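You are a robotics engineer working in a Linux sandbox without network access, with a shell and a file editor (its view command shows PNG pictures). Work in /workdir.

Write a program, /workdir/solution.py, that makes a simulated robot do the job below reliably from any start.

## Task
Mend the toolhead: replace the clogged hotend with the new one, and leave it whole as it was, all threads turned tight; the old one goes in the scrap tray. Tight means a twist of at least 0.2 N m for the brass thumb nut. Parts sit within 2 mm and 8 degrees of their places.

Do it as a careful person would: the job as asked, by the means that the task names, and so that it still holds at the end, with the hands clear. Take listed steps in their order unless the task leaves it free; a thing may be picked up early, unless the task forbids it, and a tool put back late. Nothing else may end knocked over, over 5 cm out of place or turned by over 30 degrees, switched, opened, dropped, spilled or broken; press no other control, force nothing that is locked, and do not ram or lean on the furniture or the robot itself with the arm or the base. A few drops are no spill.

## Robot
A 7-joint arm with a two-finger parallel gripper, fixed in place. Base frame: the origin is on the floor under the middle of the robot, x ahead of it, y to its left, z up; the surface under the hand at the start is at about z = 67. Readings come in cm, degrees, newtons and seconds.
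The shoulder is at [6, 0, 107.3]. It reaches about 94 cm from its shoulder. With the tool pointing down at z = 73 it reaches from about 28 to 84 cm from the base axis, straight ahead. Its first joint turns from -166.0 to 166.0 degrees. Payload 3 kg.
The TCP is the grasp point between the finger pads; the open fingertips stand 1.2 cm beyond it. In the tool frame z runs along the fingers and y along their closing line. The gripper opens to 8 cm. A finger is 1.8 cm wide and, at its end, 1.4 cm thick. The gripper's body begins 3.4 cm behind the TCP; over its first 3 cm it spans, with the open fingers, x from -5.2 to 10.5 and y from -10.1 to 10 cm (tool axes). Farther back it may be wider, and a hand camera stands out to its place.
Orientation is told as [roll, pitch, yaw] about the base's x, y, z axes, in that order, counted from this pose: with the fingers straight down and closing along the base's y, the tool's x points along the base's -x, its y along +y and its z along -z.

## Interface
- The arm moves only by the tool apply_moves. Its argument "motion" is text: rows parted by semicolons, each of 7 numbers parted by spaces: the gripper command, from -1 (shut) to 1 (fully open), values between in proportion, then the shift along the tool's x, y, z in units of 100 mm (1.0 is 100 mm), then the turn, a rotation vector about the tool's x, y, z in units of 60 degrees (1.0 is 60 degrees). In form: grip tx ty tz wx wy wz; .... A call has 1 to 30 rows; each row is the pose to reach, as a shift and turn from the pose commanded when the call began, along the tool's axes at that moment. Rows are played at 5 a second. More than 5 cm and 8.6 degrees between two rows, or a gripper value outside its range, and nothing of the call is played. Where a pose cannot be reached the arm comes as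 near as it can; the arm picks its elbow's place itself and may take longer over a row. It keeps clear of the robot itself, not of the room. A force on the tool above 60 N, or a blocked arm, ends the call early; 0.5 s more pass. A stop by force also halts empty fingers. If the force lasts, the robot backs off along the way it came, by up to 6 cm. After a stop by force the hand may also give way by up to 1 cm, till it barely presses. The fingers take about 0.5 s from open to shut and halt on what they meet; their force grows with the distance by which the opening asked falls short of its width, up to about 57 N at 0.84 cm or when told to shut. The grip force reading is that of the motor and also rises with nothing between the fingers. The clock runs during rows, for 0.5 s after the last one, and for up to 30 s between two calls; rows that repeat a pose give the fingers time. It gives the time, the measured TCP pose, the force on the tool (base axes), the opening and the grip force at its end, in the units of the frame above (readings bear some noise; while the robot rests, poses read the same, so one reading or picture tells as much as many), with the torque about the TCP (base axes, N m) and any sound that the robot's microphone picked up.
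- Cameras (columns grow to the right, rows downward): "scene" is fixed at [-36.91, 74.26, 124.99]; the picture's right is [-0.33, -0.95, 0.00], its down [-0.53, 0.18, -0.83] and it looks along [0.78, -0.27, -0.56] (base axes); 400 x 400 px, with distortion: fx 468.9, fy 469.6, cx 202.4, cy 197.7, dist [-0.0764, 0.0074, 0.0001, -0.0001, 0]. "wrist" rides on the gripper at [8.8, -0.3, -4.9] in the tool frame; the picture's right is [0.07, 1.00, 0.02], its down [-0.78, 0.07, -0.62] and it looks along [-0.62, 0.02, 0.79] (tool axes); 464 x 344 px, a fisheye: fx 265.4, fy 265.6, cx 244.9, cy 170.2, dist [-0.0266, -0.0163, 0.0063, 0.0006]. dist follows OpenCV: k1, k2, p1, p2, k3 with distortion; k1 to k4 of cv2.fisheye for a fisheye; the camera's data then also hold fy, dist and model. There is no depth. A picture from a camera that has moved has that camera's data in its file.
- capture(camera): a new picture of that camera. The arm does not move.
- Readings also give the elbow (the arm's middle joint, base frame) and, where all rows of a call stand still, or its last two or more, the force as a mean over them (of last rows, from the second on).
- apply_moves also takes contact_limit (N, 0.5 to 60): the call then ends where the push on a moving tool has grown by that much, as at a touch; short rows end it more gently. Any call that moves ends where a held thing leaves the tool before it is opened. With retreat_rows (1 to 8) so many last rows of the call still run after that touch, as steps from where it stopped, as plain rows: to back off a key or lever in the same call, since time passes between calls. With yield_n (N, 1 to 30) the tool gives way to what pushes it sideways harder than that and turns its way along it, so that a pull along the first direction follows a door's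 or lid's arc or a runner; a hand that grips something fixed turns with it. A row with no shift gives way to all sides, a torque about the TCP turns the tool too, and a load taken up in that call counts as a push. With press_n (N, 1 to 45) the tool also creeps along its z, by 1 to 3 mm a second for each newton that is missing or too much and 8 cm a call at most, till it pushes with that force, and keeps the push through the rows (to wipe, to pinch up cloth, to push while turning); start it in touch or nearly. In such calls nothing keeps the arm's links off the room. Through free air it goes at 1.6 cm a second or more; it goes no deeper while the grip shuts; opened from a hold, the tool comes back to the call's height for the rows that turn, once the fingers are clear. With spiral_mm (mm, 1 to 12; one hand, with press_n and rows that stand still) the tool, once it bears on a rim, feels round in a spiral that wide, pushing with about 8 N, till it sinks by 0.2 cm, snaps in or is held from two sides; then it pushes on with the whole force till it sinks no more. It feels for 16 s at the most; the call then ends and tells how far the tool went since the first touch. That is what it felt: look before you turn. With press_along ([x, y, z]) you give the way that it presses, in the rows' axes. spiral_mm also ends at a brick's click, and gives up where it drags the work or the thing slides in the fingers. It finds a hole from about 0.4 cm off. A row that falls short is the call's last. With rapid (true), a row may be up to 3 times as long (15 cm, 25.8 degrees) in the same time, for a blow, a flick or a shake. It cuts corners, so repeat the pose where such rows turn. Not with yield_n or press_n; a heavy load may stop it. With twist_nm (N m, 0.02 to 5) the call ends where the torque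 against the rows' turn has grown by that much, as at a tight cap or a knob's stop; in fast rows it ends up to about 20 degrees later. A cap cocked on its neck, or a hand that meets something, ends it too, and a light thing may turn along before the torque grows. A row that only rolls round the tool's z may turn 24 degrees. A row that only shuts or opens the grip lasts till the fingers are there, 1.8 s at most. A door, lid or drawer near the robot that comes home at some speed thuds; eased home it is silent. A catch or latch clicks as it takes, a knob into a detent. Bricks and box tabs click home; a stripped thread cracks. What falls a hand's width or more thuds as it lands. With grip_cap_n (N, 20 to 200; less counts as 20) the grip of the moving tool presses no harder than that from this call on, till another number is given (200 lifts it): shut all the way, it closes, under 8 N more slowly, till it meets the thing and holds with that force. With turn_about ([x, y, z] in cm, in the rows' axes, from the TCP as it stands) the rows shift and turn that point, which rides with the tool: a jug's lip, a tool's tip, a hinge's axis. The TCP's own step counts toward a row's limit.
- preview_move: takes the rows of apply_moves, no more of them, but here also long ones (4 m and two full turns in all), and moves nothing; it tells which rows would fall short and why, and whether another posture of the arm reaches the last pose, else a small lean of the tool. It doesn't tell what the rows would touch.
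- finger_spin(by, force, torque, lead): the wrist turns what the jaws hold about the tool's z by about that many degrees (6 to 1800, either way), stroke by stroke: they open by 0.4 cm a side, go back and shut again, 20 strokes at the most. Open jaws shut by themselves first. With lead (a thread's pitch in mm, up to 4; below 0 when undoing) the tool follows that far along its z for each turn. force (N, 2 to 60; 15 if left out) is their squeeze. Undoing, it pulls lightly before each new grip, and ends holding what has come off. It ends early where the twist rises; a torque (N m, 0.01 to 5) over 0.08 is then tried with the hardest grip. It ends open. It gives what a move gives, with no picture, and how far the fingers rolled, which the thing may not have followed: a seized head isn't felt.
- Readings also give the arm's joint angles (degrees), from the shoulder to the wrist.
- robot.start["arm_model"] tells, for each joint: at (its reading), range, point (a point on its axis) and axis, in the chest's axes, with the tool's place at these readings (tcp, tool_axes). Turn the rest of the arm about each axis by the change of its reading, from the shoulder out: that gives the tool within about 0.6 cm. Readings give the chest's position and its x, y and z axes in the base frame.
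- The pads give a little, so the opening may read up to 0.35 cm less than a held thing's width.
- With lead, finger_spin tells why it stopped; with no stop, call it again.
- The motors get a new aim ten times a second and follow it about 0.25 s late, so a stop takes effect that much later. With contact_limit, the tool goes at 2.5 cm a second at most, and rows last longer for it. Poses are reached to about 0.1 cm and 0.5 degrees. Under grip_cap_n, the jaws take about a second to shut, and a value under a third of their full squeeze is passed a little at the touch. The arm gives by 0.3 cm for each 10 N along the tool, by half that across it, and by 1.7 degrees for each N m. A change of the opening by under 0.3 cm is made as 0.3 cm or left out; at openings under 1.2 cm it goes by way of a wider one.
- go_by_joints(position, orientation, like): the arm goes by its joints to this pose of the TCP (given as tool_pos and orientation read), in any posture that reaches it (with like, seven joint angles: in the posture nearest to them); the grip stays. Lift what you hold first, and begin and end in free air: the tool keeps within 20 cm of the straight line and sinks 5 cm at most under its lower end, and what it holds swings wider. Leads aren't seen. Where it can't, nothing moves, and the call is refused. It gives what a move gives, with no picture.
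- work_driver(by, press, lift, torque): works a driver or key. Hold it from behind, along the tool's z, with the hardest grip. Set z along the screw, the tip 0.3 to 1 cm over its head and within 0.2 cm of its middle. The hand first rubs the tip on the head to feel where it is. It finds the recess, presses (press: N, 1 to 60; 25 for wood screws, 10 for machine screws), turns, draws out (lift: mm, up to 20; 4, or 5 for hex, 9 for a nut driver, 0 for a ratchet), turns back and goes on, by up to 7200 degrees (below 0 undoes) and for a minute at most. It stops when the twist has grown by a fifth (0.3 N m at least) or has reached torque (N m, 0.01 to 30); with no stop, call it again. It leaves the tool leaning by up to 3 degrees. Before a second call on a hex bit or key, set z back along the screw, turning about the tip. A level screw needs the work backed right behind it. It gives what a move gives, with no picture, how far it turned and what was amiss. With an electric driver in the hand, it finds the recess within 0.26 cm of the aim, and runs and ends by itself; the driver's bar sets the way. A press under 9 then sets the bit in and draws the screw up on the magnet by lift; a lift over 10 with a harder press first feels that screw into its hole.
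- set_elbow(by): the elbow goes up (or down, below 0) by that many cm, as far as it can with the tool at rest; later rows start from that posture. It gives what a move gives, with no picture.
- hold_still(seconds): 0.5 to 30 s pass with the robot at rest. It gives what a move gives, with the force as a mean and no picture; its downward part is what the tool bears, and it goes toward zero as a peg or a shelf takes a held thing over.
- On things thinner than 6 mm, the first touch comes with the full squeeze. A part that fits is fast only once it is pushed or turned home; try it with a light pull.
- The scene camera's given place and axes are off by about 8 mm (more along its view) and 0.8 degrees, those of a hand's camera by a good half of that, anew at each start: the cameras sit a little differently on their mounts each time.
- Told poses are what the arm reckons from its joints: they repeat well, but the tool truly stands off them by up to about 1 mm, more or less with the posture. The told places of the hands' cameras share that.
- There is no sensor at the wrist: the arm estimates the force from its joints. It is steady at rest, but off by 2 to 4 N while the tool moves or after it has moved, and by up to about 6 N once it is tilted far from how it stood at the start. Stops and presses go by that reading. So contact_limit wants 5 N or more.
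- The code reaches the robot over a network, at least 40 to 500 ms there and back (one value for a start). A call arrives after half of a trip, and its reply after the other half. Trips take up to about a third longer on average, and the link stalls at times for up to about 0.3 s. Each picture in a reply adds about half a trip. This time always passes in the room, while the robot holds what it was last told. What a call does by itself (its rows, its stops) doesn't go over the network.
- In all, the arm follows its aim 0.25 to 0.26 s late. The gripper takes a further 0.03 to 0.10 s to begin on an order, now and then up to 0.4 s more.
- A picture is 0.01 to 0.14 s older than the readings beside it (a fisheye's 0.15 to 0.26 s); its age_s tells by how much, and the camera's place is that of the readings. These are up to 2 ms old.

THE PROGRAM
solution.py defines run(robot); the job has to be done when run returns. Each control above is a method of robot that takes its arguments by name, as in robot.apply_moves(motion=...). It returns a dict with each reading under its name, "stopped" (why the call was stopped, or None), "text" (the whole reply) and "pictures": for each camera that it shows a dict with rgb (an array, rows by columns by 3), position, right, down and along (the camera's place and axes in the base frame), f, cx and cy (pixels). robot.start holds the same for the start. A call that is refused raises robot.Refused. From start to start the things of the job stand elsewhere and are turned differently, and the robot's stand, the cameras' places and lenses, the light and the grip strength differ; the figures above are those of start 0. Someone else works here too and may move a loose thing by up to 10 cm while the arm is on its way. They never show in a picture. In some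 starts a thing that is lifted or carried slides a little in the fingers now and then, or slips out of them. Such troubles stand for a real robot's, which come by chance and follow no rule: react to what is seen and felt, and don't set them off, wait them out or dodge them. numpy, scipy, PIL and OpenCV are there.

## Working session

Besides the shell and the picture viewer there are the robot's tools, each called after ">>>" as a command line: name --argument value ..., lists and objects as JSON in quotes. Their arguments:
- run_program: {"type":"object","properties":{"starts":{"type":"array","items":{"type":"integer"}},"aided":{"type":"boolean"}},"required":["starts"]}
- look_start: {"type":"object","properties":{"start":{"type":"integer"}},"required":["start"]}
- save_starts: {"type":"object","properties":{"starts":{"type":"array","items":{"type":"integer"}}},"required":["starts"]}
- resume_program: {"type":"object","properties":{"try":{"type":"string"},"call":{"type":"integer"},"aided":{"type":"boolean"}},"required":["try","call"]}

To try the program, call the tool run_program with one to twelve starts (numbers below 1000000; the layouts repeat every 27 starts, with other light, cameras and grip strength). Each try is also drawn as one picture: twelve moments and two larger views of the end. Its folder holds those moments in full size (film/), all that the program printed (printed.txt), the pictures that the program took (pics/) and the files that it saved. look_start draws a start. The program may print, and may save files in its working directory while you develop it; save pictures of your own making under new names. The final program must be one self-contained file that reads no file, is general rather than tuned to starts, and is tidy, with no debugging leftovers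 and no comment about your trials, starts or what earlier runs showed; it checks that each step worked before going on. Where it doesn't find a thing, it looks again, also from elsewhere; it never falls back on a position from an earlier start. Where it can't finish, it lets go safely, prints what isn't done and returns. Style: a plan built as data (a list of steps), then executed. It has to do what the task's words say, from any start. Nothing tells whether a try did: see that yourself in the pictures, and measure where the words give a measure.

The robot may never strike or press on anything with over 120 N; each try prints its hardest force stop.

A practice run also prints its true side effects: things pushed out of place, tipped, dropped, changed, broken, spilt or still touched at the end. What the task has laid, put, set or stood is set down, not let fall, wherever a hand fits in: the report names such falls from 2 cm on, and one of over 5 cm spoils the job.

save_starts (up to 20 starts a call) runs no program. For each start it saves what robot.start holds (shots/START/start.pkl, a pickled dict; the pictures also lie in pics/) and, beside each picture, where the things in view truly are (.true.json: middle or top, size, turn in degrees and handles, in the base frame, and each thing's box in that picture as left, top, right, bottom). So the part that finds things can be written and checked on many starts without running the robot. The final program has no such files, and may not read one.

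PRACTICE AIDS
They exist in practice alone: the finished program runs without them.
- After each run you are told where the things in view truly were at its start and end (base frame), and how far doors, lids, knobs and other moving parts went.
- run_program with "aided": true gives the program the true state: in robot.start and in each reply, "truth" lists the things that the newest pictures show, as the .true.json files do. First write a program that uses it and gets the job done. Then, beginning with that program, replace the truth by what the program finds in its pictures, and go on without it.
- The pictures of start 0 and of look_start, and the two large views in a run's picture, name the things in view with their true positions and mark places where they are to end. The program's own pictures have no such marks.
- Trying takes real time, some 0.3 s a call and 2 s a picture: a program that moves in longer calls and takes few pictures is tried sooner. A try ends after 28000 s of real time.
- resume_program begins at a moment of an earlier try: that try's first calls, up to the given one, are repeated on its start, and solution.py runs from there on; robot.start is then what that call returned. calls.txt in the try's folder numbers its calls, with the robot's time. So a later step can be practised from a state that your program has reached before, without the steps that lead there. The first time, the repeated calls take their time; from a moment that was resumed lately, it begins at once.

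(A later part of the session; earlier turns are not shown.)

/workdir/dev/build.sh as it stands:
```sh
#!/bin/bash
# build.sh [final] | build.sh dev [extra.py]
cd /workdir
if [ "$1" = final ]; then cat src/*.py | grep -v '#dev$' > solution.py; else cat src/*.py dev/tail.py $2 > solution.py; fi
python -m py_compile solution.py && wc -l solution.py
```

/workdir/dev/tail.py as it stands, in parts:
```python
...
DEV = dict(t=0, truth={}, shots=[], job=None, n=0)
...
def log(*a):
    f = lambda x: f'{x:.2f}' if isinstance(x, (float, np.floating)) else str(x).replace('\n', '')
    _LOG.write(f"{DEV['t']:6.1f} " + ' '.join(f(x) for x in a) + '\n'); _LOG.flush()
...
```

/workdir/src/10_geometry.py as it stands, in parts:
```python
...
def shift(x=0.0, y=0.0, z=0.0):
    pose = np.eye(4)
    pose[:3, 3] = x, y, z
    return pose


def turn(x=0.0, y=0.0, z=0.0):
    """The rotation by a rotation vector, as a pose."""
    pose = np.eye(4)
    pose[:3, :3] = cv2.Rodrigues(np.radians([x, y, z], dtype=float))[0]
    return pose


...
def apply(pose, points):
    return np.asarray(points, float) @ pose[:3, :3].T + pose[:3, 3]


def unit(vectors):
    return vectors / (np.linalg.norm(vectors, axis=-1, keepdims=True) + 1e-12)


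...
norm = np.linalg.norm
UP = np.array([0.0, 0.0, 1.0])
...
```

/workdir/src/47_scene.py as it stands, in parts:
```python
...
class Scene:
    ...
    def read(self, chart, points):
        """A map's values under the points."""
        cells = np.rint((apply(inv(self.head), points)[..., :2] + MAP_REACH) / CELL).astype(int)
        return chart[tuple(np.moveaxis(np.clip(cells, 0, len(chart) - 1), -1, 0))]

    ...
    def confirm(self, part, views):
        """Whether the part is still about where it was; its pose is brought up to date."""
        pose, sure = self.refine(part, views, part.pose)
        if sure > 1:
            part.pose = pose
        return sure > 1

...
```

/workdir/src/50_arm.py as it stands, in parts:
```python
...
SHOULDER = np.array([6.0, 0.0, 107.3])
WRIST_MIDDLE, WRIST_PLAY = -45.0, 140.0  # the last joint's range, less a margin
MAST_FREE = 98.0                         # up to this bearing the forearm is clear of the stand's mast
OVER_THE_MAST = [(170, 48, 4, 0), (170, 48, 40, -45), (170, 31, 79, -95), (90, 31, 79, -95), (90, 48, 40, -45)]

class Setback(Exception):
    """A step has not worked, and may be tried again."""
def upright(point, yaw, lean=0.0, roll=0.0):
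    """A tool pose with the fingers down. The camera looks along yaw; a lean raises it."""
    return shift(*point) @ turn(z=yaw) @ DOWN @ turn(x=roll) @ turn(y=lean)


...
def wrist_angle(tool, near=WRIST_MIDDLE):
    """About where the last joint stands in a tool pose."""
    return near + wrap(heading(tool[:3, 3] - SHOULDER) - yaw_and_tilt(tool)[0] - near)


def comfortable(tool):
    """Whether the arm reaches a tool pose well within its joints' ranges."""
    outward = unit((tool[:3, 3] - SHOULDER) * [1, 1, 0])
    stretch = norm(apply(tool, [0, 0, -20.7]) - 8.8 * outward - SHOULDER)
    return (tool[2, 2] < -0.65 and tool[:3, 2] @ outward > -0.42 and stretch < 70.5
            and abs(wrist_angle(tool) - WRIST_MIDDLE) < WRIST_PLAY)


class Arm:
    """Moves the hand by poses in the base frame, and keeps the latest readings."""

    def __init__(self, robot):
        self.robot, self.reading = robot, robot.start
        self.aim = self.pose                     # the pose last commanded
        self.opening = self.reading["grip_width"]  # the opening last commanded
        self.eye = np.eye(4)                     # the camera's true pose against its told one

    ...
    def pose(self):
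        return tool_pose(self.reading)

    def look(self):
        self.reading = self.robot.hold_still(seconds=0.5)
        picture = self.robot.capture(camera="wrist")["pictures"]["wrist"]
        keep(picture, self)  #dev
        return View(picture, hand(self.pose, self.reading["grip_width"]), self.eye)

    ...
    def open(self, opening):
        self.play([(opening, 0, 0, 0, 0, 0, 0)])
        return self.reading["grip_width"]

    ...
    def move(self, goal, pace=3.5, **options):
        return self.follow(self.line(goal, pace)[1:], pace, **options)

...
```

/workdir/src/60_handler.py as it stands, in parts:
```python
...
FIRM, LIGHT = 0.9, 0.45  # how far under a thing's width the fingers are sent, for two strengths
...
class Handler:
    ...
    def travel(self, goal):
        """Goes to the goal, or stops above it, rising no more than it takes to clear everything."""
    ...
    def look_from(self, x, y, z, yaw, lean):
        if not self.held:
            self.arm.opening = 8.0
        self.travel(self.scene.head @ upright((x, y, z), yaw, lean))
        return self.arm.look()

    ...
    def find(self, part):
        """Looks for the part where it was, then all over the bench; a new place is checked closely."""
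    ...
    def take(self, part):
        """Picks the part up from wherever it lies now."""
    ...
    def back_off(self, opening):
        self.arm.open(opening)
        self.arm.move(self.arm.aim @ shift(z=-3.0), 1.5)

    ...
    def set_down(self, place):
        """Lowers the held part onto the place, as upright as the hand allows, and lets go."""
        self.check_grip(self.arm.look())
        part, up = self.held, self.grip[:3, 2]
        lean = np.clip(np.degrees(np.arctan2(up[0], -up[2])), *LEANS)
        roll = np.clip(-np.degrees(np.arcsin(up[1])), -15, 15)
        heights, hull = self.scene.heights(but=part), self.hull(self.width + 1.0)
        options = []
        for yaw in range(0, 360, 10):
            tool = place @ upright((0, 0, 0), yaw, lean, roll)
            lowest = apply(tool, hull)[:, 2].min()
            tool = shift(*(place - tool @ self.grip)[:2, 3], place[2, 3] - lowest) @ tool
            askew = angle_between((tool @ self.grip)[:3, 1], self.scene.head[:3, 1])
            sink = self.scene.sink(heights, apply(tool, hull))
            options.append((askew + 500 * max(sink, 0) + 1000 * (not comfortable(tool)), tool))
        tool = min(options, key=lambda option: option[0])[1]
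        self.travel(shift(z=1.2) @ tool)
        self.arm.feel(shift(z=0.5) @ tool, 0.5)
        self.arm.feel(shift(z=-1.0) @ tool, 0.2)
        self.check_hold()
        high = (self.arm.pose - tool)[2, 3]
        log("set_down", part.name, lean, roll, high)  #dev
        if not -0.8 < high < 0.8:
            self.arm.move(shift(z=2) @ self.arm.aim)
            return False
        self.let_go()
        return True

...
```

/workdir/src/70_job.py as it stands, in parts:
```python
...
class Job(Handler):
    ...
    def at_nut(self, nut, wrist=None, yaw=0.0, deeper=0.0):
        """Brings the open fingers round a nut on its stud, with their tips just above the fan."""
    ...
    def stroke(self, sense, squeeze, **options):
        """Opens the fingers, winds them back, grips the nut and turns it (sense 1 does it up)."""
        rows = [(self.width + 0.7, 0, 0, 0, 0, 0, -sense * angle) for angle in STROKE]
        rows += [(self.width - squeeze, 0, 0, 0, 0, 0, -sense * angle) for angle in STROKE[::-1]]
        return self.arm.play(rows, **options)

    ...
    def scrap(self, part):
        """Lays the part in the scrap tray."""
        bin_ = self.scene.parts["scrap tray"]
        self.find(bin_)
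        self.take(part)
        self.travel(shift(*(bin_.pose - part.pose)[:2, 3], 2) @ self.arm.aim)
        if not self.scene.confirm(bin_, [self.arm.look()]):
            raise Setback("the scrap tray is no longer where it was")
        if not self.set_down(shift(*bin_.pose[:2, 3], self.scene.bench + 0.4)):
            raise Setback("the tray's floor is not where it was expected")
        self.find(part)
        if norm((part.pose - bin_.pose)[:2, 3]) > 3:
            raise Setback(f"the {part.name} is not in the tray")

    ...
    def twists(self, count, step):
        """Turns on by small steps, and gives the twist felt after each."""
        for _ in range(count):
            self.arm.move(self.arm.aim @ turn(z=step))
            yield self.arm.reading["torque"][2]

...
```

```bash
cd /workdir; awk '$1>645 && $1<690' runs/027_start17/log.txt | cut -c1-150; for s in 1 3 4 8 10 13 14 16 18; do echo "== $s"; grep '##' runs/017_start$s/log.txt | tail -3 | cut -c1-700; done
```

```text
 647.7     . 318 apply [ 0.04 -5.28  6.74] 124.8 [ 0.1 -0.1] F [-0.2, -0.6, -0.2] T -0.02 w 3.19 0.00 [ 54  25  20 123 -15  35 -84]  
 649.0     . 319 apply [ 0.05 -5.27  6.28] 124.6 [0. 0.] F [0.1, 0.3, -0.5] T 0.01 w 3.19 0.10 [ 54  26  20 123 -15  34 -84]  
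 650.2     . 320 apply [ 0.05 -5.29  6.29] 123.8 [0. 0.] F [-1.2, 0.1, -0.2] T -0.01 w 3.19 0.10 [ 54  25  20 123 -15  34 -83]  
 651.4     . 321 apply [ 0.04 -5.28  6.29] 122.8 [0. 0.] F [0.1, -0.3, -0.7] T 0.05 w 3.19 0.10 [ 55  25  20 123 -15  34 -82]  
 652.5     . 322 apply [ 0.05 -5.29  6.3 ] 121.8 [0. 0.] F [0.5, 0.1, -0.2] T 0.08 w 3.19 0.10 [ 55  25  20 123 -15  34 -81]  
 653.6     . 323 apply [ 0.05 -5.29  6.3 ] 120.8 [0. 0.] F [1.2, -0.1, 0.0] T 0.10 w 3.19 0.10 [ 55  25  19 123 -15  34 -80]  
 654.8     . 324 apply [ 0.05 -5.29  6.3 ] 119.8 [0. 0.] F [0.6, -0.4, -0.9] T 0.14 w 3.19 0.10 [ 55  25  19 123 -14  34 -79]  
 656.0     . 325 apply [ 0.05 -5.28  6.3 ] 118.8 [0. 0.] F [0.9, 0.1, -0.6] T 0.14 w 3.19 0.10 [ 55  25  19 123 -14  34 -78]  
 657.1     . 326 apply [ 0.05 -5.28  6.31] 117.8 [0. 0.] F [0.2, -0.5, -0.4] T 0.19 w 3.19 0.10 [ 56  25  19 123 -14  34 -78]  
 658.2     . 327 apply [ 0.05 -5.28  6.31] 116.8 [0. 0.] F [0.3, 0.2, -0.9] T 0.15 w 3.19 0.10 [ 56  25  19 123 -14  34 -77]  
 659.6     . 328 apply [ 0.1  -5.26  6.32] 116.9 [0. 0.] F [1.6, 3.0, -0.2] T 0.17 w 2.41 38.90 [ 56  25  19 123 -14  34 -77]  
 660.7     . 329 apply [ 0.08 -5.24  6.32] 114.8 [0. 0.] F [1.7, 3.6, 1.9] T 0.39 w 2.41 39.40 [ 56  25  18 123 -14  34 -75]  
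 661.8     . 330 apply [ 0.04 -5.17  6.29] 112.3 [-0.1 -0.1] F [1.4, 3.1, 0.2] T 0.28 w 2.41 39.30 [ 56  25  18 123 -14  34 -72]  
 663.0     . 331 apply [ 0.06 -5.22  6.29] 109.8 [ 0.1 -0.2] F [1.5, 3.0, 0.1] T 0.30 w 2.43 39.60 [ 57  25  18 123 -13  34 -70]  
 664.2     . 332 apply [ 0.05 -5.2   6.28] 107.1 [ 0.1 -0.2] F [0.2, 5.2, 0.7] T 0.22 w 2.41 39.10 [ 57  25  17 123 -13  34 -68]  
 665.3     . 333 apply [ 0.05 -5.25  6.29] 104.7 [0. 0.] F [1.5, 0.8, 1.0] T 0.19 w 2.41 39.00 [ 58  25  17 123 -13  34 -65]  
 666.5     . 334 apply [ 0.04 -5.24  6.28] 102.0 [0. 0.] F [0.3, -2.8, 0.8] T 0.18 w 2.39 38.70 [ 58  25  16 123 -12  34 -63]  
 667.6     . 335 apply [ 0.03 -5.26  6.29] 99.2 [0. 0.] F [0.8, -0.9, -0.1] T 0.16 w 2.38 37.80 [ 58  25  16 123 -12  34 -60]  
 668.8     . 336 apply [ 0.02 -5.27  6.29] 97.0 [0.1 0. ] F [-0.8, -1.1, 0.2] T 0.15 w 2.38 37.40 [ 59  25  16 123 -12  34 -58]  
 669.9     . 337 apply [ 0.01 -5.27  6.29] 94.6 [0.1 0. ] F [-0.6, -0.4, -0.4] T 0.28 w 2.38 37.40 [ 59  25  15 123 -11  34 -56]  
 671.1     . 338 apply [ 0.   -5.26  6.28] 92.4 [0.1 0. ] F [-0.7, -1.1, -0.3] T 0.37 w 2.38 37.60 [ 60  25  15 123 -11  34 -54]  
 672.2     . 339 apply [-0.   -5.25  6.28] 90.0 [ 0.1 -0. ] F [-2.4, -0.7, -0.6] T 0.36 w 2.38 37.10 [ 60  25  14 123 -11  34 -52]  
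 673.4     . 340 apply [-0.03 -5.31  6.28] 87.5 [ 0.1 -0.1] F [-3.8, -0.7, -0.1] T 0.27 w 2.39 37.60 [ 60  25  14 123 -10  34 -50]  
 674.5     . 341 apply [-0.04 -5.35  6.28] 84.8 [ 0.1 -0.1] F [-1.4, -5.8, 2.0] T 0.24 w 2.41 38.70 [ 61  24  14 123 -10  34 -48]  
 675.7     . 342 apply [-0.05 -5.32  6.28] 82.5 [0.2 0. ] F [-1.0, -4.3, 1.7] T 0.26 w 2.41 39.50 [ 61  24  13 123 -10  34 -45]  
 676.9     . 343 apply [-0.05 -5.27  6.28] 79.8 [0.3 0.1] F [-1.7, -2.1, -0.5] T 0.30 w 2.41 39.90 [ 62  24  13 123  -9  34 -43]  
 678.0     . 344 apply [-0.07 -5.3   6.27] 77.3 [0.4 0.1] F [-3.4, -4.0, 0.2] T 0.18 w 2.41 38.70 [ 62  24  12 123  -9  34 -41]  
 679.2     . 345 apply [-0.09 -5.31  6.27] 74.4 [0.5 0.2] F [-1.3, -3.3, 0.1] T 0.15 w 2.41 39.40 [ 62  24  12 123  -9  34 -38]  
 680.3     . 346 apply [-0.1  -5.31  6.27] 71.9 [-0.   0.2] F [-0.6, -3.5, 1.1] T 0.09 w 2.41 39.70 [ 63  24  11 123  -9  34 -35]  
 681.3     . 347 apply [-0.09 -5.32  6.28] 69.3 [0.2 0.3] F [-3.5, -2.7, 0.5] T 0.15 w 2.39 38.40 [ 64  24  11 123  -8  34 -33]  
 682.5     . 348 apply [-0.11 -5.32  6.28] 66.6 [0.2 0.3] F [-4.4, -3.8, 1.2] T 0.02 w 2.38 37.70 [ 64  24  11 123  -8  34 -31]  
 683.6     . 349 apply [-0.11 -5.3   6.28] 64.3 [0.3 0.4] F [-4.3, -3.9, -0.6] T 0.19 w 2.38 37.80 [ 64  24  10 123  -8  34 -29]  
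 684.8     . 350 apply [-0.12 -5.3   6.27] 62.1 [0.1 0.1] F [-3.7, -2.3, 1.5] T 0.28 w 2.38 37.30 [ 65  24  10 123  -7  33 -26]  
 685.9     . 351 apply [-0.12 -5.29  6.27] 60.0 [0.2 0.2] F [-2.2, -2.8, -0.5] T 0.41 w 2.38 37.60 [ 65  24  10 123  -7  34 -25]  
 687.0     . 352 apply [-0.14 -5.25  6.25] 57.6 [0.2 0.3] F [-3.0, -2.9, 0.4] T 0.50 w 2.38 37.60 [ 65  24   9 123  -7  34 -22]  
 688.1     . 353 apply [-0.12 -5.22  6.25] 55.0 [0.3 0.3] F [-3.0, -2.2, -0.6] T 0.37 w 2.39 38.40 [ 66  24   9 123  -6  34 -20]  
 689.3     . 354 apply [-0.12 -5.2   6.24] 52.4 [0.4 0.4] F [-5.2, -1.4, 0.8] T 0.27 w 2.41 39.40 [ 68  24   6 123  -4  34 -19]  
 689.3 tight 0.10 [ 0.29  0.18  0.2   0.12  0.09  0.07  0.06  0.04  0.18  0.27  0.26  0.17  0.14  0.16  0.2   0.07  0.04 -0.01  0.04 -0.08  0.09  0.18
== 1
## 2.4 57.8 [-47.0] [-62.0] [0.21, 0.02, 0.22, 0.29, 0.46, 0.49, 0.6, 0.53, 0.26, 0.16, 0.11, 0.26]
== 3
## 2.6 60.3 [139.0] [79.0] [-0.07, -0.05, -0.13, -0.02, 0.02, 0.1, -0.06, -0.03, -0.01, 0.0, -0.04, -0.07]
== 4
## 2.4 58.6 [125.0] [65.0] [0.25, 0.17, 0.14, 0.2, 0.03, -0.02, 0.18, 0.21, 0.02, 0.06, 0.11, 0.19]
== 8
## 2.2 51.3 [-1.0] [-28.0] [-0.04, 0.09, 0.28, 0.05, 0.13, 0.2, 0.3, 0.38, 0.49, 0.28, 0.26, 0.13]
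== 10
## 2.6 55.3 [-138.0] [-164.0] [0.32, 0.5, 0.71, 0.5, 0.31, 0.52, 0.62, 0.83, 0.98, 0.79, 0.51, 0.47]
== 13
## 2.7 47.2 [-48.0] [-80.0] [0.1, 0.34, 0.47, 0.51, 0.46, 0.3, 0.42, 0.41, 0.88, 0.74, 0.63, 0.84]
== 14
## 2.6 63.3 [23.0] [-37.0] [-0.07, 0.02, -0.27, -0.02, -0.1, -0.14, -0.08, -0.16, -0.02, -0.14, -0.06, 0.02]
== 16
## 2.2 56.1 [47.0] [-11.0] [0.08, 0.22, 0.33, 0.09, -0.02, 0.16, 0.1, 0.13, 0.03, -0.06, 0.14, -0.01]
== 18
## 2.5 31.9 [-13.0] [-73.0] [0.0, -0.06, -0.07, 0.04, -0.01, 0.17, 0.1, 0.1, 0.04, 0.19, 0.28, 0.19]
```

```bash
cd /workdir; python - <<'E'
import re
p='src/50_arm.py'; s=open(p).read()
i=s.index('def comfortable'); j=s.index('class Arm')
s=s[:i]+'''def outstretched(tool):
    """Whether a tool pose takes the wrist too far from the shoulder."""
    outward, fingers = (tool[:3, 3] - SHOULDER) * [1, 1, 0], tool[:3, 2]
    wrist = tool[:3, 3] - 20.7 * fingers - 8.8 * unit(outward - fingers * (fingers @ outward))
    return norm(wrist - SHOULDER) > 70.4


def comfortable(tool):
    """Whether the arm reaches a tool pose well within its joints' ranges."""
    outward = unit((tool[:3, 3] - SHOULDER) * [1, 1, 0])
    return (tool[2, 2] < -0.65 and tool[:3, 2] @ outward > -0.42 and not outstretched(tool)
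            and abs(wrist_angle(tool) - WRIST_MIDDLE) < WRIST_PLAY)


def within_reach(tool, pivot):
    """The tool pose, leant about a point by as much as the arm needs to get there."""
    axis = unit(np.cross(pivot - SHOULDER, UP))
    poses = [shift(*pivot) @ turn(*angle * axis) @ shift(*-pivot) @ tool for angle in range(0, 30, 2)]
    return next((pose for pose in poses if not outstretched(pose)), poses[-1])


'''+s[j:]
s=s.replace("(90, 31, 79, -95), (90, 48, 40, -45)]","(70, 31, 79, -95), (70, 50, 4, 10)]")
open(p,'w').write(s)
p='src/60_handler.py'; s=open(p).read()
s=s.replace('''        self.travel(self.scene.head @ upright((x, y, z), yaw, lean))
''','''        head = self.scene.head
        self.travel(within_reach(head @ upright((x, y, z), yaw, lean), apply(head, (x, y, 0))))
''')
s=s.replace('''            tool = place @ upright((0, 0, 0), yaw, lean, roll)
''','''            tool = within_reach(place @ upright((0, 0, 0), yaw, lean, roll), place[:3, 3])
''')
open(p,'w').write(s)
p='src/70_job.py'; s=open(p).read()
s=s.replace('''        self.find(bin_)
        self.take(part)
        self.travel(shift(*(bin_.pose - part.pose)[:2, 3], 2) @ self.arm.aim)
        if not self.scene.confirm(bin_, [self.arm.look()]):
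            raise Setback("the scrap tray is no longer where it was")
''','''        self.take(part)
        self.find(bin_)
''')
open(p,'w').write(s)
E
cat > /tmp/x.py <<'E'
def exp(self, nut):
    arm = self.arm
    def yaw():
        c = nut.pose[:3, 3]; ts = [t for t in DEV['all'] if t['name'] == 'brass thumb nut']
        return min(ts, key=lambda t: norm(c - t['centre']))['yaw']
    def sweep(tag, n, step):
        out = [(int(round(100 * t)), int(yaw())) for t in self.twists(n, step)]
        log('##', tag, arm.reading['grasp_force'], ' '.join(f'{a}/{b}' for a, b in out))
    self.at_nut(nut, 0); arm.open(0); arm.move(arm.aim @ turn(z=-60))
    self.at_nut(nut, WRIST_MIDDLE + 120)
    for _ in range(4):
        self.stroke(1, LIGHT, twist_nm=0.45); log('## light', yaw(), arm.reading['grasp_force'])
    if nut.name.startswith('right'):
        self.at_nut(nut, -40); sweep('idle', 8, 4); arm.open(0); sweep('shallow', 24, 3)
        self.at_nut(nut, yaw=125, deeper=0.5); arm.open(0); sweep('deep', 24, 3)
        self.at_nut(nut, WRIST_MIDDLE + 120)
        for _ in range(2):
            self.stroke(1, 3, twist_nm=0.6); log('## hard', yaw(), arm.reading['stopped'])
    else:
        self.at_nut(nut, -40)
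        arm.reading = arm.robot.finger_spin(by=200, force=20, torque=0.4, lead=0.9); arm.aim = arm.pose
        log('## spin', yaw(), [x for x in arm.reading['text'].split('\n') if ':' not in x[:16] or 'roll' in x])
    self.at_nut(nut, 0); arm.open(0); sweep('undo', 16, -2)
    self.back_off(self.width + 1)
PLAN = PLAN[:2] + [('x', exp, 'right nut'), ('x', exp, 'left nut')]
E
dev/build.sh dev /tmp/x.py
```

```text
1478 solution.py
```

>>> run_program --starts '[17,18,0,10,211,213]' --aided true

```text
start 17: the program ran to its end; ended at 353 s after 191 calls; force stops 0; side effects: ph nut0 was turned back after it was tightened; picture: runs/028_start17/film.png
truly, at the start (base frame, cm): new hotend middle [25.4, 66.1, 79.4], turned -47.0 degrees; fan shroud middle [17.2, 58.8, 82.8], turned -46.0 degrees; brass thumb nut middle [13.7, 62.4, 83.5], turned -46.0 degrees; brass thumb nut middle [20.8, 55.2, 83.6], turned 59.0 degrees; clogged hotend middle [17.2, 58.7, 80.8], turned -46.0 degrees; scrap tray top [2.8, 71.0, 78.6], turned -64.0 degrees
truly, at the end (base frame, cm): new hotend middle [25.4, 66.1, 79.4], turned -47.0 degrees; fan shroud middle [17.2, 58.8, 82.8], turned -46.0 degrees; brass thumb nut middle [13.7, 62.4, 83.5], turned -21.0 degrees; brass thumb nut middle [20.8, 55.2, 83.5], turned -62.0 degrees; clogged hotend middle [17.2, 58.7, 80.8], turned -46.0 degrees; scrap tray top [2.8, 71.0, 78.6], turned -64.0 degrees; scrap tray middle [2.8, 71.0, 79.7], turned -64.0 degrees; toolhead leaflet middle [28.3, 86.0, 93.5], turned -43.0 degrees; levelling wheel middle [0.1, 85.8, 79.1], turned 7.0 degrees; levelling wheel middle [-7.6, 80.8, 79.1], turned -92.0 degrees; levelling wheel middle [-13.2, 88.3, 79.1],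 turned -20.0 degrees; linear bearing middle [-22.9, 77.0, 79.4], turned -81.0 degrees; linear bearing middle [-27.9, 76.2, 79.4], turned -81.0 degrees; bearing rest middle [-26.0, 80.4, 78.6], turned -81.0 degrees; linear bearing middle [-24.2, 84.6, 79.4], turned -81.0 degrees
The toolhead is mended.

start 18: the program ran to its end; ended at 312 s after 186 calls; force stops 0; side effects: ph nut0 was turned back after it was tightened; picture: runs/028_start18/film.png
truly, at the start (base frame, cm): new hotend middle [36.4, 70.9, 70.6], turned -94.0 degrees; fan shroud middle [26.2, 66.3, 74.0], turned -45.0 degrees; brass thumb nut middle [22.6, 69.8, 74.8], turned -13.0 degrees; brass thumb nut middle [29.7, 62.8, 74.8], turned -73.0 degrees; clogged hotend middle [26.1, 66.3, 72.0], turned -45.0 degrees; scrap tray top [15.9, 78.5, 69.9], turned -44.0 degrees; scrap tray middle [15.9, 78.5, 70.9], turned -44.0 degrees
truly, at the end (base frame, cm): new hotend middle [36.4, 70.9, 70.6], turned -94.0 degrees; fan shroud middle [26.2, 66.4, 74.0], turned -45.0 degrees; brass thumb nut middle [22.6, 69.8, 74.7], turned -28.0 degrees; brass thumb nut middle [29.7, 62.8, 74.7], turned -63.0 degrees; clogged hotend middle [26.1, 66.3, 72.0], turned -45.0 degrees; scrap tray top [15.9, 78.5, 69.9], turned -44.0 degrees; scrap tray middle [15.9, 78.5, 70.9], turned -44.0 degrees; levelling wheel middle [5.7, 86.6, 70.3], turned -51.0 degrees; levelling wheel middle [11.5, 93.1, 70.3], turned -62.0 degrees; toolhead leaflet middle [43.0, 90.8, 81.6], turned -47.0 degrees; linear bearing middle [-7.0, 78.1, 70.6], turned -89.0 degrees; linear bearing middle [-7.1, 85.3, 70.6], turned -89.0 degrees; bearing rest middle [-9.2, 81.7, 69.8], turned -89.0 degrees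; linear bearing middle [-11.3, 78.0, 70.6], turned -89.0 degrees; levelling wheel middle [-3.3, 95.4, 70.3], turned -48.0 degrees; levelling wheel middle [5.6, 102.4, 70.3], turned -17.0 degrees
The toolhead is mended.

start 0: the program ran to its end; ended at 275 s after 185 calls; force stops 0; side effects: ph nut0 was turned back after it was tightened; picture: runs/028_start0/film.png
truly, at the start (base frame, cm): new hotend middle [43.4, 47.6, 68.0], turned 121.0 degrees; fan shroud middle [28.4, 55.4, 71.0], turned -51.0 degrees; brass thumb nut middle [25.7, 58.7, 71.6], turned -51.0 degrees; brass thumb nut middle [31.2, 52.0, 71.6], turned -38.0 degrees; clogged hotend middle [28.4, 55.3, 69.2], turned -51.0 degrees; scrap tray top [18.1, 67.2, 67.4], turned -33.0 degrees; scrap tray middle [18.1, 67.2, 68.4], turned -33.0 degrees
truly, at the end (base frame, cm): new hotend middle [43.4, 47.6, 68.0], turned 121.0 degrees; fan shroud middle [28.5, 55.4, 71.0], turned -51.0 degrees; brass thumb nut middle [25.7, 58.7, 71.6], turned -34.0 degrees; brass thumb nut middle [31.2, 52.0, 71.6], turned -74.0 degrees; clogged hotend middle [28.4, 55.3, 69.2], turned -51.0 degrees; scrap tray top [18.1, 67.2, 67.4], turned -33.0 degrees; scrap tray middle [18.1, 67.2, 68.4], turned -33.0 degrees; levelling wheel middle [11.5, 76.5, 67.9], turned -19.0 degrees; toolhead leaflet middle [50.5, 68.0, 80.1], turned -54.0 degrees; linear bearing middle [0.9, 70.8, 68.1], turned -6.0 degrees; levelling wheel middle [15.5, 85.7, 67.9], turned -97.0 degrees; linear bearing middle [1.4, 75.0, 68.1], turned -6.0 degrees; levelling wheel middle [3.4, 80.8, 67.9], turned -27.0 degrees; bearing rest middle [-2.5, 73.3, 67.4], turned -6.0 degrees; linear bearing middle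 [-6.4, 71.6, 68.1], turned -6.0 degrees; linear bearing middle [-5.9, 75.8, 68.1], turned -6.0 degrees
The toolhead is mended.

start 10: the program ran to its end; ended at 266 s after 185 calls; force stops 0; side effects: none; picture: runs/028_start10/film.png
truly, at the start (base frame, cm): new hotend middle [45.3, -32.4, 73.1], turned 49.0 degrees; fan shroud middle [53.7, -17.2, 76.7], turned -138.0 degrees; brass thumb nut middle [57.6, -13.7, 77.4], turned -138.0 degrees; brass thumb nut middle [49.8, -20.8, 77.6], turned 74.0 degrees; clogged hotend middle [53.7, -17.2, 74.6], turned -138.0 degrees; scrap tray top [68.0, -8.3, 72.3], turned -138.0 degrees; red t-shirt middle [15.1, -54.6, 72.1], its own corners (two of the hem, then the upper outer ends) [[-10.8, -49.2, 72.1], [12.5, -28.2, 72.2], [40.0, -46.4, 72.2], [4.3, -78.5, 72.2]], the middle of its top edge [27.7, -68.5, 72.1], 100% lying open
truly, at the end (base frame, cm): new hotend middle [45.3, -32.4, 73.1], turned 49.0 degrees; fan shroud middle [53.7, -17.2, 76.7], turned -138.0 degrees; brass thumb nut middle [57.6, -13.7, 77.4], turned -151.0 degrees; brass thumb nut middle [49.8, -20.8, 77.4], turned -171.0 degrees; clogged hotend middle [53.7, -17.2, 74.6], turned -138.0 degrees; scrap tray top [68.0, -8.3, 72.3], turned -138.0 degrees; scrap tray middle [68.0, -8.3, 73.3], turned -138.0 degrees; levelling wheel middle [72.8, 2.9, 72.8], turned -115.0 degrees; levelling wheel middle [83.5, -5.1, 72.8], turned -175.0 degrees; linear bearing middle [68.6, 12.2, 73.1], turned 174.0 degrees; toolhead leaflet middle [79.5, -37.4, 85.8], turned -139.0 degrees; linear bearing middle [77.1, 11.3, 73.1], turned 174.0 degrees; bearing rest middle [73.1, 14.0, 72.3], turned 174.0 degrees;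 linear bearing middle [69.0, 16.7, 73.1], turned 174.0 degrees; levelling wheel middle [85.0, 6.3, 72.8], turned -168.0 degrees; linear bearing middle [77.5, 15.8, 73.1], turned 174.0 degrees
The toolhead is mended.

start 211: the program ran to its end; ended at 301 s after 194 calls; force stops 0; side effects: ph nut0 was turned back after it was tightened; picture: runs/028_start211/film.png
truly, at the start (base frame, cm): new hotend middle [21.1, 56.1, 75.0], turned 43.0 degrees; fan shroud middle [20.1, 70.2, 78.7], turned -46.0 degrees; brass thumb nut middle [16.3, 74.0, 79.3], turned -45.0 degrees; brass thumb nut middle [23.8, 66.4, 79.4], turned -96.0 degrees; clogged hotend middle [20.1, 70.1, 76.5], turned -46.0 degrees; scrap tray top [6.3, 83.2, 74.2], turned -33.0 degrees
truly, at the end (base frame, cm): new hotend middle [21.1, 56.1, 75.0], turned 43.0 degrees; fan shroud middle [20.1, 70.2, 78.6], turned -46.0 degrees; brass thumb nut middle [16.3, 74.0, 79.3], turned -34.0 degrees; brass thumb nut middle [23.8, 66.4, 79.3], turned -64.0 degrees; clogged hotend middle [20.1, 70.1, 76.5], turned -46.0 degrees; scrap tray top [6.3, 83.2, 74.2], turned -33.0 degrees; scrap tray middle [6.3, 83.2, 75.2], turned -33.0 degrees; toolhead leaflet middle [40.3, 86.5, 88.3], turned -26.0 degrees; levelling wheel middle [-5.3, 93.7, 74.8], turned -9.0 degrees; levelling wheel middle [2.1, 105.1, 74.8], turned -70.0 degrees; linear bearing middle [-15.1, 90.3, 75.1], turned -39.0 degrees; linear bearing middle [-17.9, 86.9, 75.1], turned -39.0 degrees; bearing rest middle [-19.5, 91.1, 74.2], turned -39.0 degrees; levelling wheel middle [-3.6, 110.0, 74.8], turned -68.0 degrees; linear bearing middle [-21.0, 95.3, 75.1], turned -39.0 degrees; linear bearing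 middle [-23.9, 91.8, 75.1], turned -39.0 degrees
find the toolhead: it found no way there; nothing moved
The toolhead is mended.

start 213: the program ran to its end; ended at 353 s after 194 calls; force stops 0; side effects: none; picture: runs/028_start213/film.png
truly, at the start (base frame, cm): new hotend middle [39.8, 60.0, 76.5], turned 114.0 degrees; fan shroud middle [23.1, 66.3, 80.0], turned -47.0 degrees; brass thumb nut middle [19.6, 70.0, 80.7], turned -47.0 degrees; brass thumb nut middle [26.6, 62.6, 80.7], turned -47.0 degrees; clogged hotend middle [23.0, 66.3, 78.0], turned -47.0 degrees; scrap tray top [16.1, 81.1, 75.8], turned 139.0 degrees
truly, at the end (base frame, cm): new hotend middle [39.8, 60.0, 76.5], turned 114.0 degrees; fan shroud middle [23.1, 66.3, 80.0], turned -47.0 degrees; brass thumb nut middle [19.6, 70.0, 80.7], turned -43.0 degrees; brass thumb nut middle [26.6, 62.6, 80.7], turned -84.0 degrees; clogged hotend middle [23.0, 66.3, 78.0], turned -47.0 degrees; scrap tray top [16.1, 81.1, 75.8], turned 139.0 degrees; scrap tray middle [16.1, 81.1, 76.9], turned 139.0 degrees; toolhead leaflet middle [40.2, 84.9, 90.2], turned -48.0 degrees; levelling wheel middle [2.1, 88.7, 76.3], turned -85.0 degrees; levelling wheel middle [8.5, 94.7, 76.3], turned -45.0 degrees; linear bearing middle [-7.8, 81.9, 76.7], turned -30.0 degrees; linear bearing middle [-10.3, 77.5, 76.7], turned -30.0 degrees; levelling wheel middle [-2.7, 95.1, 76.3], turned -14.0 degrees; bearing rest middle [-13.0, 81.9, 75.8], turned -30.0 degrees; levelling wheel middle [3.9, 104.8, 76.3], turned 4.0 degrees; linear bearing middle [-15.6, 86.4, 76.7], turned -30.0 degrees
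find the toolhead: it found no way there; nothing moved
The toolhead is mended.
```

```bash
cd /workdir; for s in 17 18 0 10 211 213; do echo "== $s"; grep -E '##|size|REFU' runs/028_start$s/log.txt | cut -c8-520; done
```

```text
== 17
REFUSED go_by_joints it found no way there; nothing moved {'position': [-0.9586550480032674, 49.513403437078516, 107.5], 'orientation': [6.3611093629270335e-15, 10.000000000000002, 98.00000000000001], 'like': [98.0, 0, 0, 110, 0, 60, 0]}
size 1.04
## light -120.00 25.90
## light 0.00 26.00
## light -52.00 24.90
## light -53.00 21.50
## idle 0.10 3/-53 4/-53 8/-53 8/-53 -6/-53 4/-53 18/-53 -1/-53
## shallow 42.70 28/-53 37/-55 43/-57 39/-58 48/-59 41/-59 33/-59 22/-59 26/-60 6/-60 8/-60 29/-59 34/-60 41/-60 22/-60 31/-60 25/-60 26/-60 4/-60 15/-60 11/-60 12/-60 30/-61 41/-61
## deep 43.10 8/-61 27/-61 48/-61 44/-61 39/-61 43/-62 36/-62 36/-62 31/-62 27/-62 7/-62 15/-62 36/-62 51/-62 38/-62 40/-63 17/-63 31/-63 23/-63 7/-63 -2/-63 23/-63 32/-63 50/-63
## hard -63.00 None
## hard -64.00 None
## undo 43.20 -43/-64 -25/-63 -34/-63 -28/-63 -17/-63 -19/-63 -13/-62 -6/-62 5/-62 -2/-62 2/-62 18/-62 15/-62 -3/-62 -16/-62 -37/-62
## light -50.00 26.00
## light -50.00 25.70
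## light -50.00 25.90
## light -50.00 24.40
## spin -50.00 ['fingers rolled: 200.0']
## undo 43.20 -12/-50 -16/-49 -15/-47 4/-45 6/-44 -4/-41 18/-39 7/-37 1/-35 -5/-33 -4/-31 1/-29 1/-27 7/-25 3/-23 4/-21
== 18
size 1.04
## light 106.00 19.10
## light -53.00 18.10
## light -53.00 19.00
## light -53.00 0.00
## idle 0.10 3/-53 11/-53 11/-53 20/-53 21/-53 8/-53 2/-53 0/-53
## shallow 32.30 20/-55 42/-57 25/-57 21/-57 18/-57 30/-58 14/-58 2/-58 -11/-58 10/-58 34/-58 47/-58 33/-58 21/-59 25/-59 17/-59 23/-59 11/-59 19/-59 12/-59 33/-59 46/-59 46/-59 56/-59
## deep 31.20 15/-60 31/-60 32/-60 37/-60 38/-60 18/-60 25/-60 28/-60 30/-61 16/-61 7/-61 27/-61 34/-61 28/-61 38/-61 52/-61 43/-61 42/-61 29/-62 35/-62 16/-62 36/-62 47/-62 63/-62
## hard -64.00 None
## hard -65.00 None
## undo 31.80 -1/-65 -17/-65 -21/-65 -1/-64 9/-64 0/-64 11/-64 15/-64 15/-64 19/-63 2/-63 2/-63 27/-63 17/-63 31/-63 14/-63
## light 167.00 18.80
## light -53.00 21.20
## light -57.00 19.80
## light -57.00 19.40
## spin -58.00 ['fingers rolled: 160.0']
## undo 31.80 -21/-58 -20/-57 -9/-55 -16/-53 18/-51 -2/-49 -9/-47 -2/-45 14/-43 3/-40 4/-38 -10/-36 5/-34 2/-32 1/-30 -8/-28
== 0
size 0.90
## light 144.00 28.20
## light -59.00 25.30
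## light -61.00 29.10
## light -61.00 27.40
## idle 0.10 19/-61 -1/-61 8/-61 3/-61 3/-61 -2/-61 -18/-61 -5/-61
## shallow 57.60 53/-63 39/-65 16/-67 40/-69 28/-70 24/-70 26/-71 39/-71 -9/-71 11/-71 -8/-71 14/-71 21/-71 18/-71 26/-71 26/-72 38/-72 13/-72 9/-72 29/-72 16/-72 10/-72 -2/-72 39/-72
## deep 57.20 12/-72 6/-72 0/-72 20/-73 32/-73 50/-73 58/-73 31/-74 28/-74 39/-74 15/-74 -10/-74 4/-74 25/-74 26/-74 13/-74 44/-75 21/-75 24/-75 -8/-75 6/-75 16/-75 13/-75 15/-75
## hard -76.00 None
## hard -77.00 None
## undo 56.70 -23/-77 -30/-76 -43/-76 -37/-76 -32/-76 -36/-76 -10/-75 -11/-75 -13/-75 0/-75 -18/-75 -13/-75 -13/-75 -13/-75 -30/-74 -31/-74
## light -64.00 30.30
## light -65.00 28.00
## light -65.00 28.70
## light -65.00 28.10
## spin -66.00 ['fingers rolled: 200.0']
## undo 57.30 -22/-64 -13/-62 -19/-60 -45/-58 -13/-56 -10/-54 -1/-52 8/-50 0/-48 -6/-46 -17/-44 -16/-42 5/-40 -5/-38 -17/-36 -9/-34
== 10
size 1.09
## light -106.00 32.90
## light 15.00 33.10
## light -156.00 33.40
## light -143.00 31.40
## idle 0.00 12/-143 10/-143 3/-143 1/-143 -3/-143 2/-143 6/-143 10/-143
## shallow 54.60 29/-145 41/-148 19/-151 43/-154 44/-156 55/-159 71/-161 51/-161 28/-162 26/-162 14/-162 30/-162 52/-162 50/-162 77/-164 68/-166 95/-167 54/-169 58/-169 64/-169 44/-170 57/-170 41/-170 20/-170
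## deep 54.90 89/-170 78/-171 49/-171 49/-171 38/-171 41/-171 31/-172 50/-172 76/-172 91/-172 82/-173 79/-173 62/-173 47/-174 37/-174 47/-174 22/-174 28/-174 46/-174 77/-175 80/-175 71/-175 41/-176 67/-176
## hard -177.00 None
## hard -177.00 stopped in row 14: the torque grew by the amount asked; the commanded pose is now the measured one
## undo 54.70 -53/-177 -60/-177 -49/-177 -30/-177 -39/-176 -27/-176 -50/-176 -54/-176 -67/-175 -84/-175 -93/-174 -86/-173 -79/-172 -76/-172 -60/-172 -75/-171
## light -158.00 34.20
## light -160.00 31.40
## light -162.00 31.80
## light -163.00 31.20
## spin -163.00 ['fingers rolled: 200.0']
## undo 55.10 -73/-163 -69/-162 -55/-162 -56/-162 -46/-161 -44/-161 -52/-161 -33/-161 -54/-161 -47/-160 -68/-160 -50/-158 -47/-157 -46/-155 -47/-153 -66/-152
== 211
REFUSED go_by_joints it found no way there; nothing moved {'position': [-0.9586550480032674, 49.513403437078516, 109.93], 'orientation': [6.3611093629270335e-15, 10.000000000000002, 98.00000000000001], 'like': [98.0, 0, 0, 110, 0, 60, 0]}
REFUSED go_by_joints it found no way there; nothing moved {'position': [23.10100716628344, 46.984631039295415, 111.3], 'orientation': [0.0, 10.000000000000002, 70.0], 'like': [70.0, 0, 0, 110, 0, 60, 0]}
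size 1.10
## light 85.00 56.00
## light -63.00 47.90
## light -63.00 51.00
## light -63.00 0.00
## idle 0.00 17/-63 9/-63 -6/-63 -1/-63 11/-63 0/-63 4/-63 -8/-63
## shallow 63.90 19/-63 9/-63 13/-63 37/-63 61/-63 68/-65 83/-67 54/-68 47/-68 29/-68 31/-68 26/-68 -3/-68 13/-68 36/-68 56/-68 83/-69 75/-69 52/-69 54/-69 59/-69 46/-69 20/-69 6/-69
## deep 63.80 45/-70 29/-70 -3/-70 10/-70 33/-70 48/-70 42/-70 32/-70 50/-71 32/-71 19/-71 10/-71 11/-71 27/-71 44/-71 56/-71 57/-71 59/-72 62/-72 53/-72 35/-72 12/-72 30/-72 15/-72
## hard -73.00 None
## hard -73.00 None
## undo 64.10 -39/-73 -23/-73 -14/-73 -9/-73 -3/-73 1/-73 -3/-73 -15/-73 -31/-73 -38/-72 -57/-72 -75/-72 -69/-70 -70/-68 -74/-66 -65/-64
## light -81.00 51.50
## light -63.00 53.20
## light -63.00 0.10
## light -63.00 0.00
## spin -66.00 ['fingers rolled: 200.0']
## undo 64.10 1/-64 18/-62 -4/-60 10/-58 9/-56 0/-54 -1/-52 0/-50 7/-48 -3/-46 -6/-44 -1/-42 -3/-40 -3/-38 4/-36 7/-34
== 213
REFUSED go_by_joints it found no way there; nothing moved {'position': [-0.9586550480032674, 49.513403437078516, 111.96], 'orientation': [6.3611093629270335e-15, 10.000000000000002, 98.00000000000001], 'like': [98.0, 0, 0, 110, 0, 60, 0]}
REFUSED go_by_joints it found no way there; nothing moved {'position': [23.10100716628344, 46.984631039295415, 111.3], 'orientation': [0.0, 10.000000000000002, 70.0], 'like': [70.0, 0, 0, 110, 0, 60, 0]}
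size 1.06
## light -72.00 36.40
## light -72.00 35.60
## light -72.00 0.10
## light -72.00 0.10
## idle 0.10 3/-72 3/-72 12/-72 3/-72 8/-72 14/-72 6/-72 -2/-72
## shallow 58.90 59/-72 67/-73 48/-73 24/-73 26/-73 43/-74 64/-74 71/-75 99/-77 79/-79 80/-79 43/-80 49/-80 15/-80 39/-81 48/-81 34/-81 42/-81 46/-81 74/-82 86/-82 85/-83 72/-83 77/-84
## deep 58.60 107/-84 108/-85 85/-85 73/-85 89/-86 60/-86 61/-86 37/-86 29/-86 59/-86 67/-87 87/-87 79/-88 66/-88 61/-89 64/-89 45/-89 61/-89 56/-89 34/-89 46/-90 73/-90 90/-90 77/-91
## hard -92.00 None
## hard -92.00 stopped in row 15: the torque grew by the amount asked; the commanded pose is now the measured one
## undo 58.60 -65/-92 -48/-91 -77/-91 -100/-90 -87/-89 -45/-89 -87/-88 -72/-88 -70/-87 -72/-86 -56/-86 -36/-86 -31/-85 -51/-85 -52/-84 -44/-84
## light -69.00 35.30
## light -70.00 35.30
## light -70.00 0.00
## light -70.00 0.10
## spin -70.00 ['fingers rolled: 200.0']
## undo 59.20 -65/-70 -43/-68 -36/-66 -45/-64 -46/-63 -44/-61 -52/-59 -38/-58 -34/-56 -39/-54 1/-52 0/-50 -40/-49 -25/-46 -31/-45 -21/-43
```

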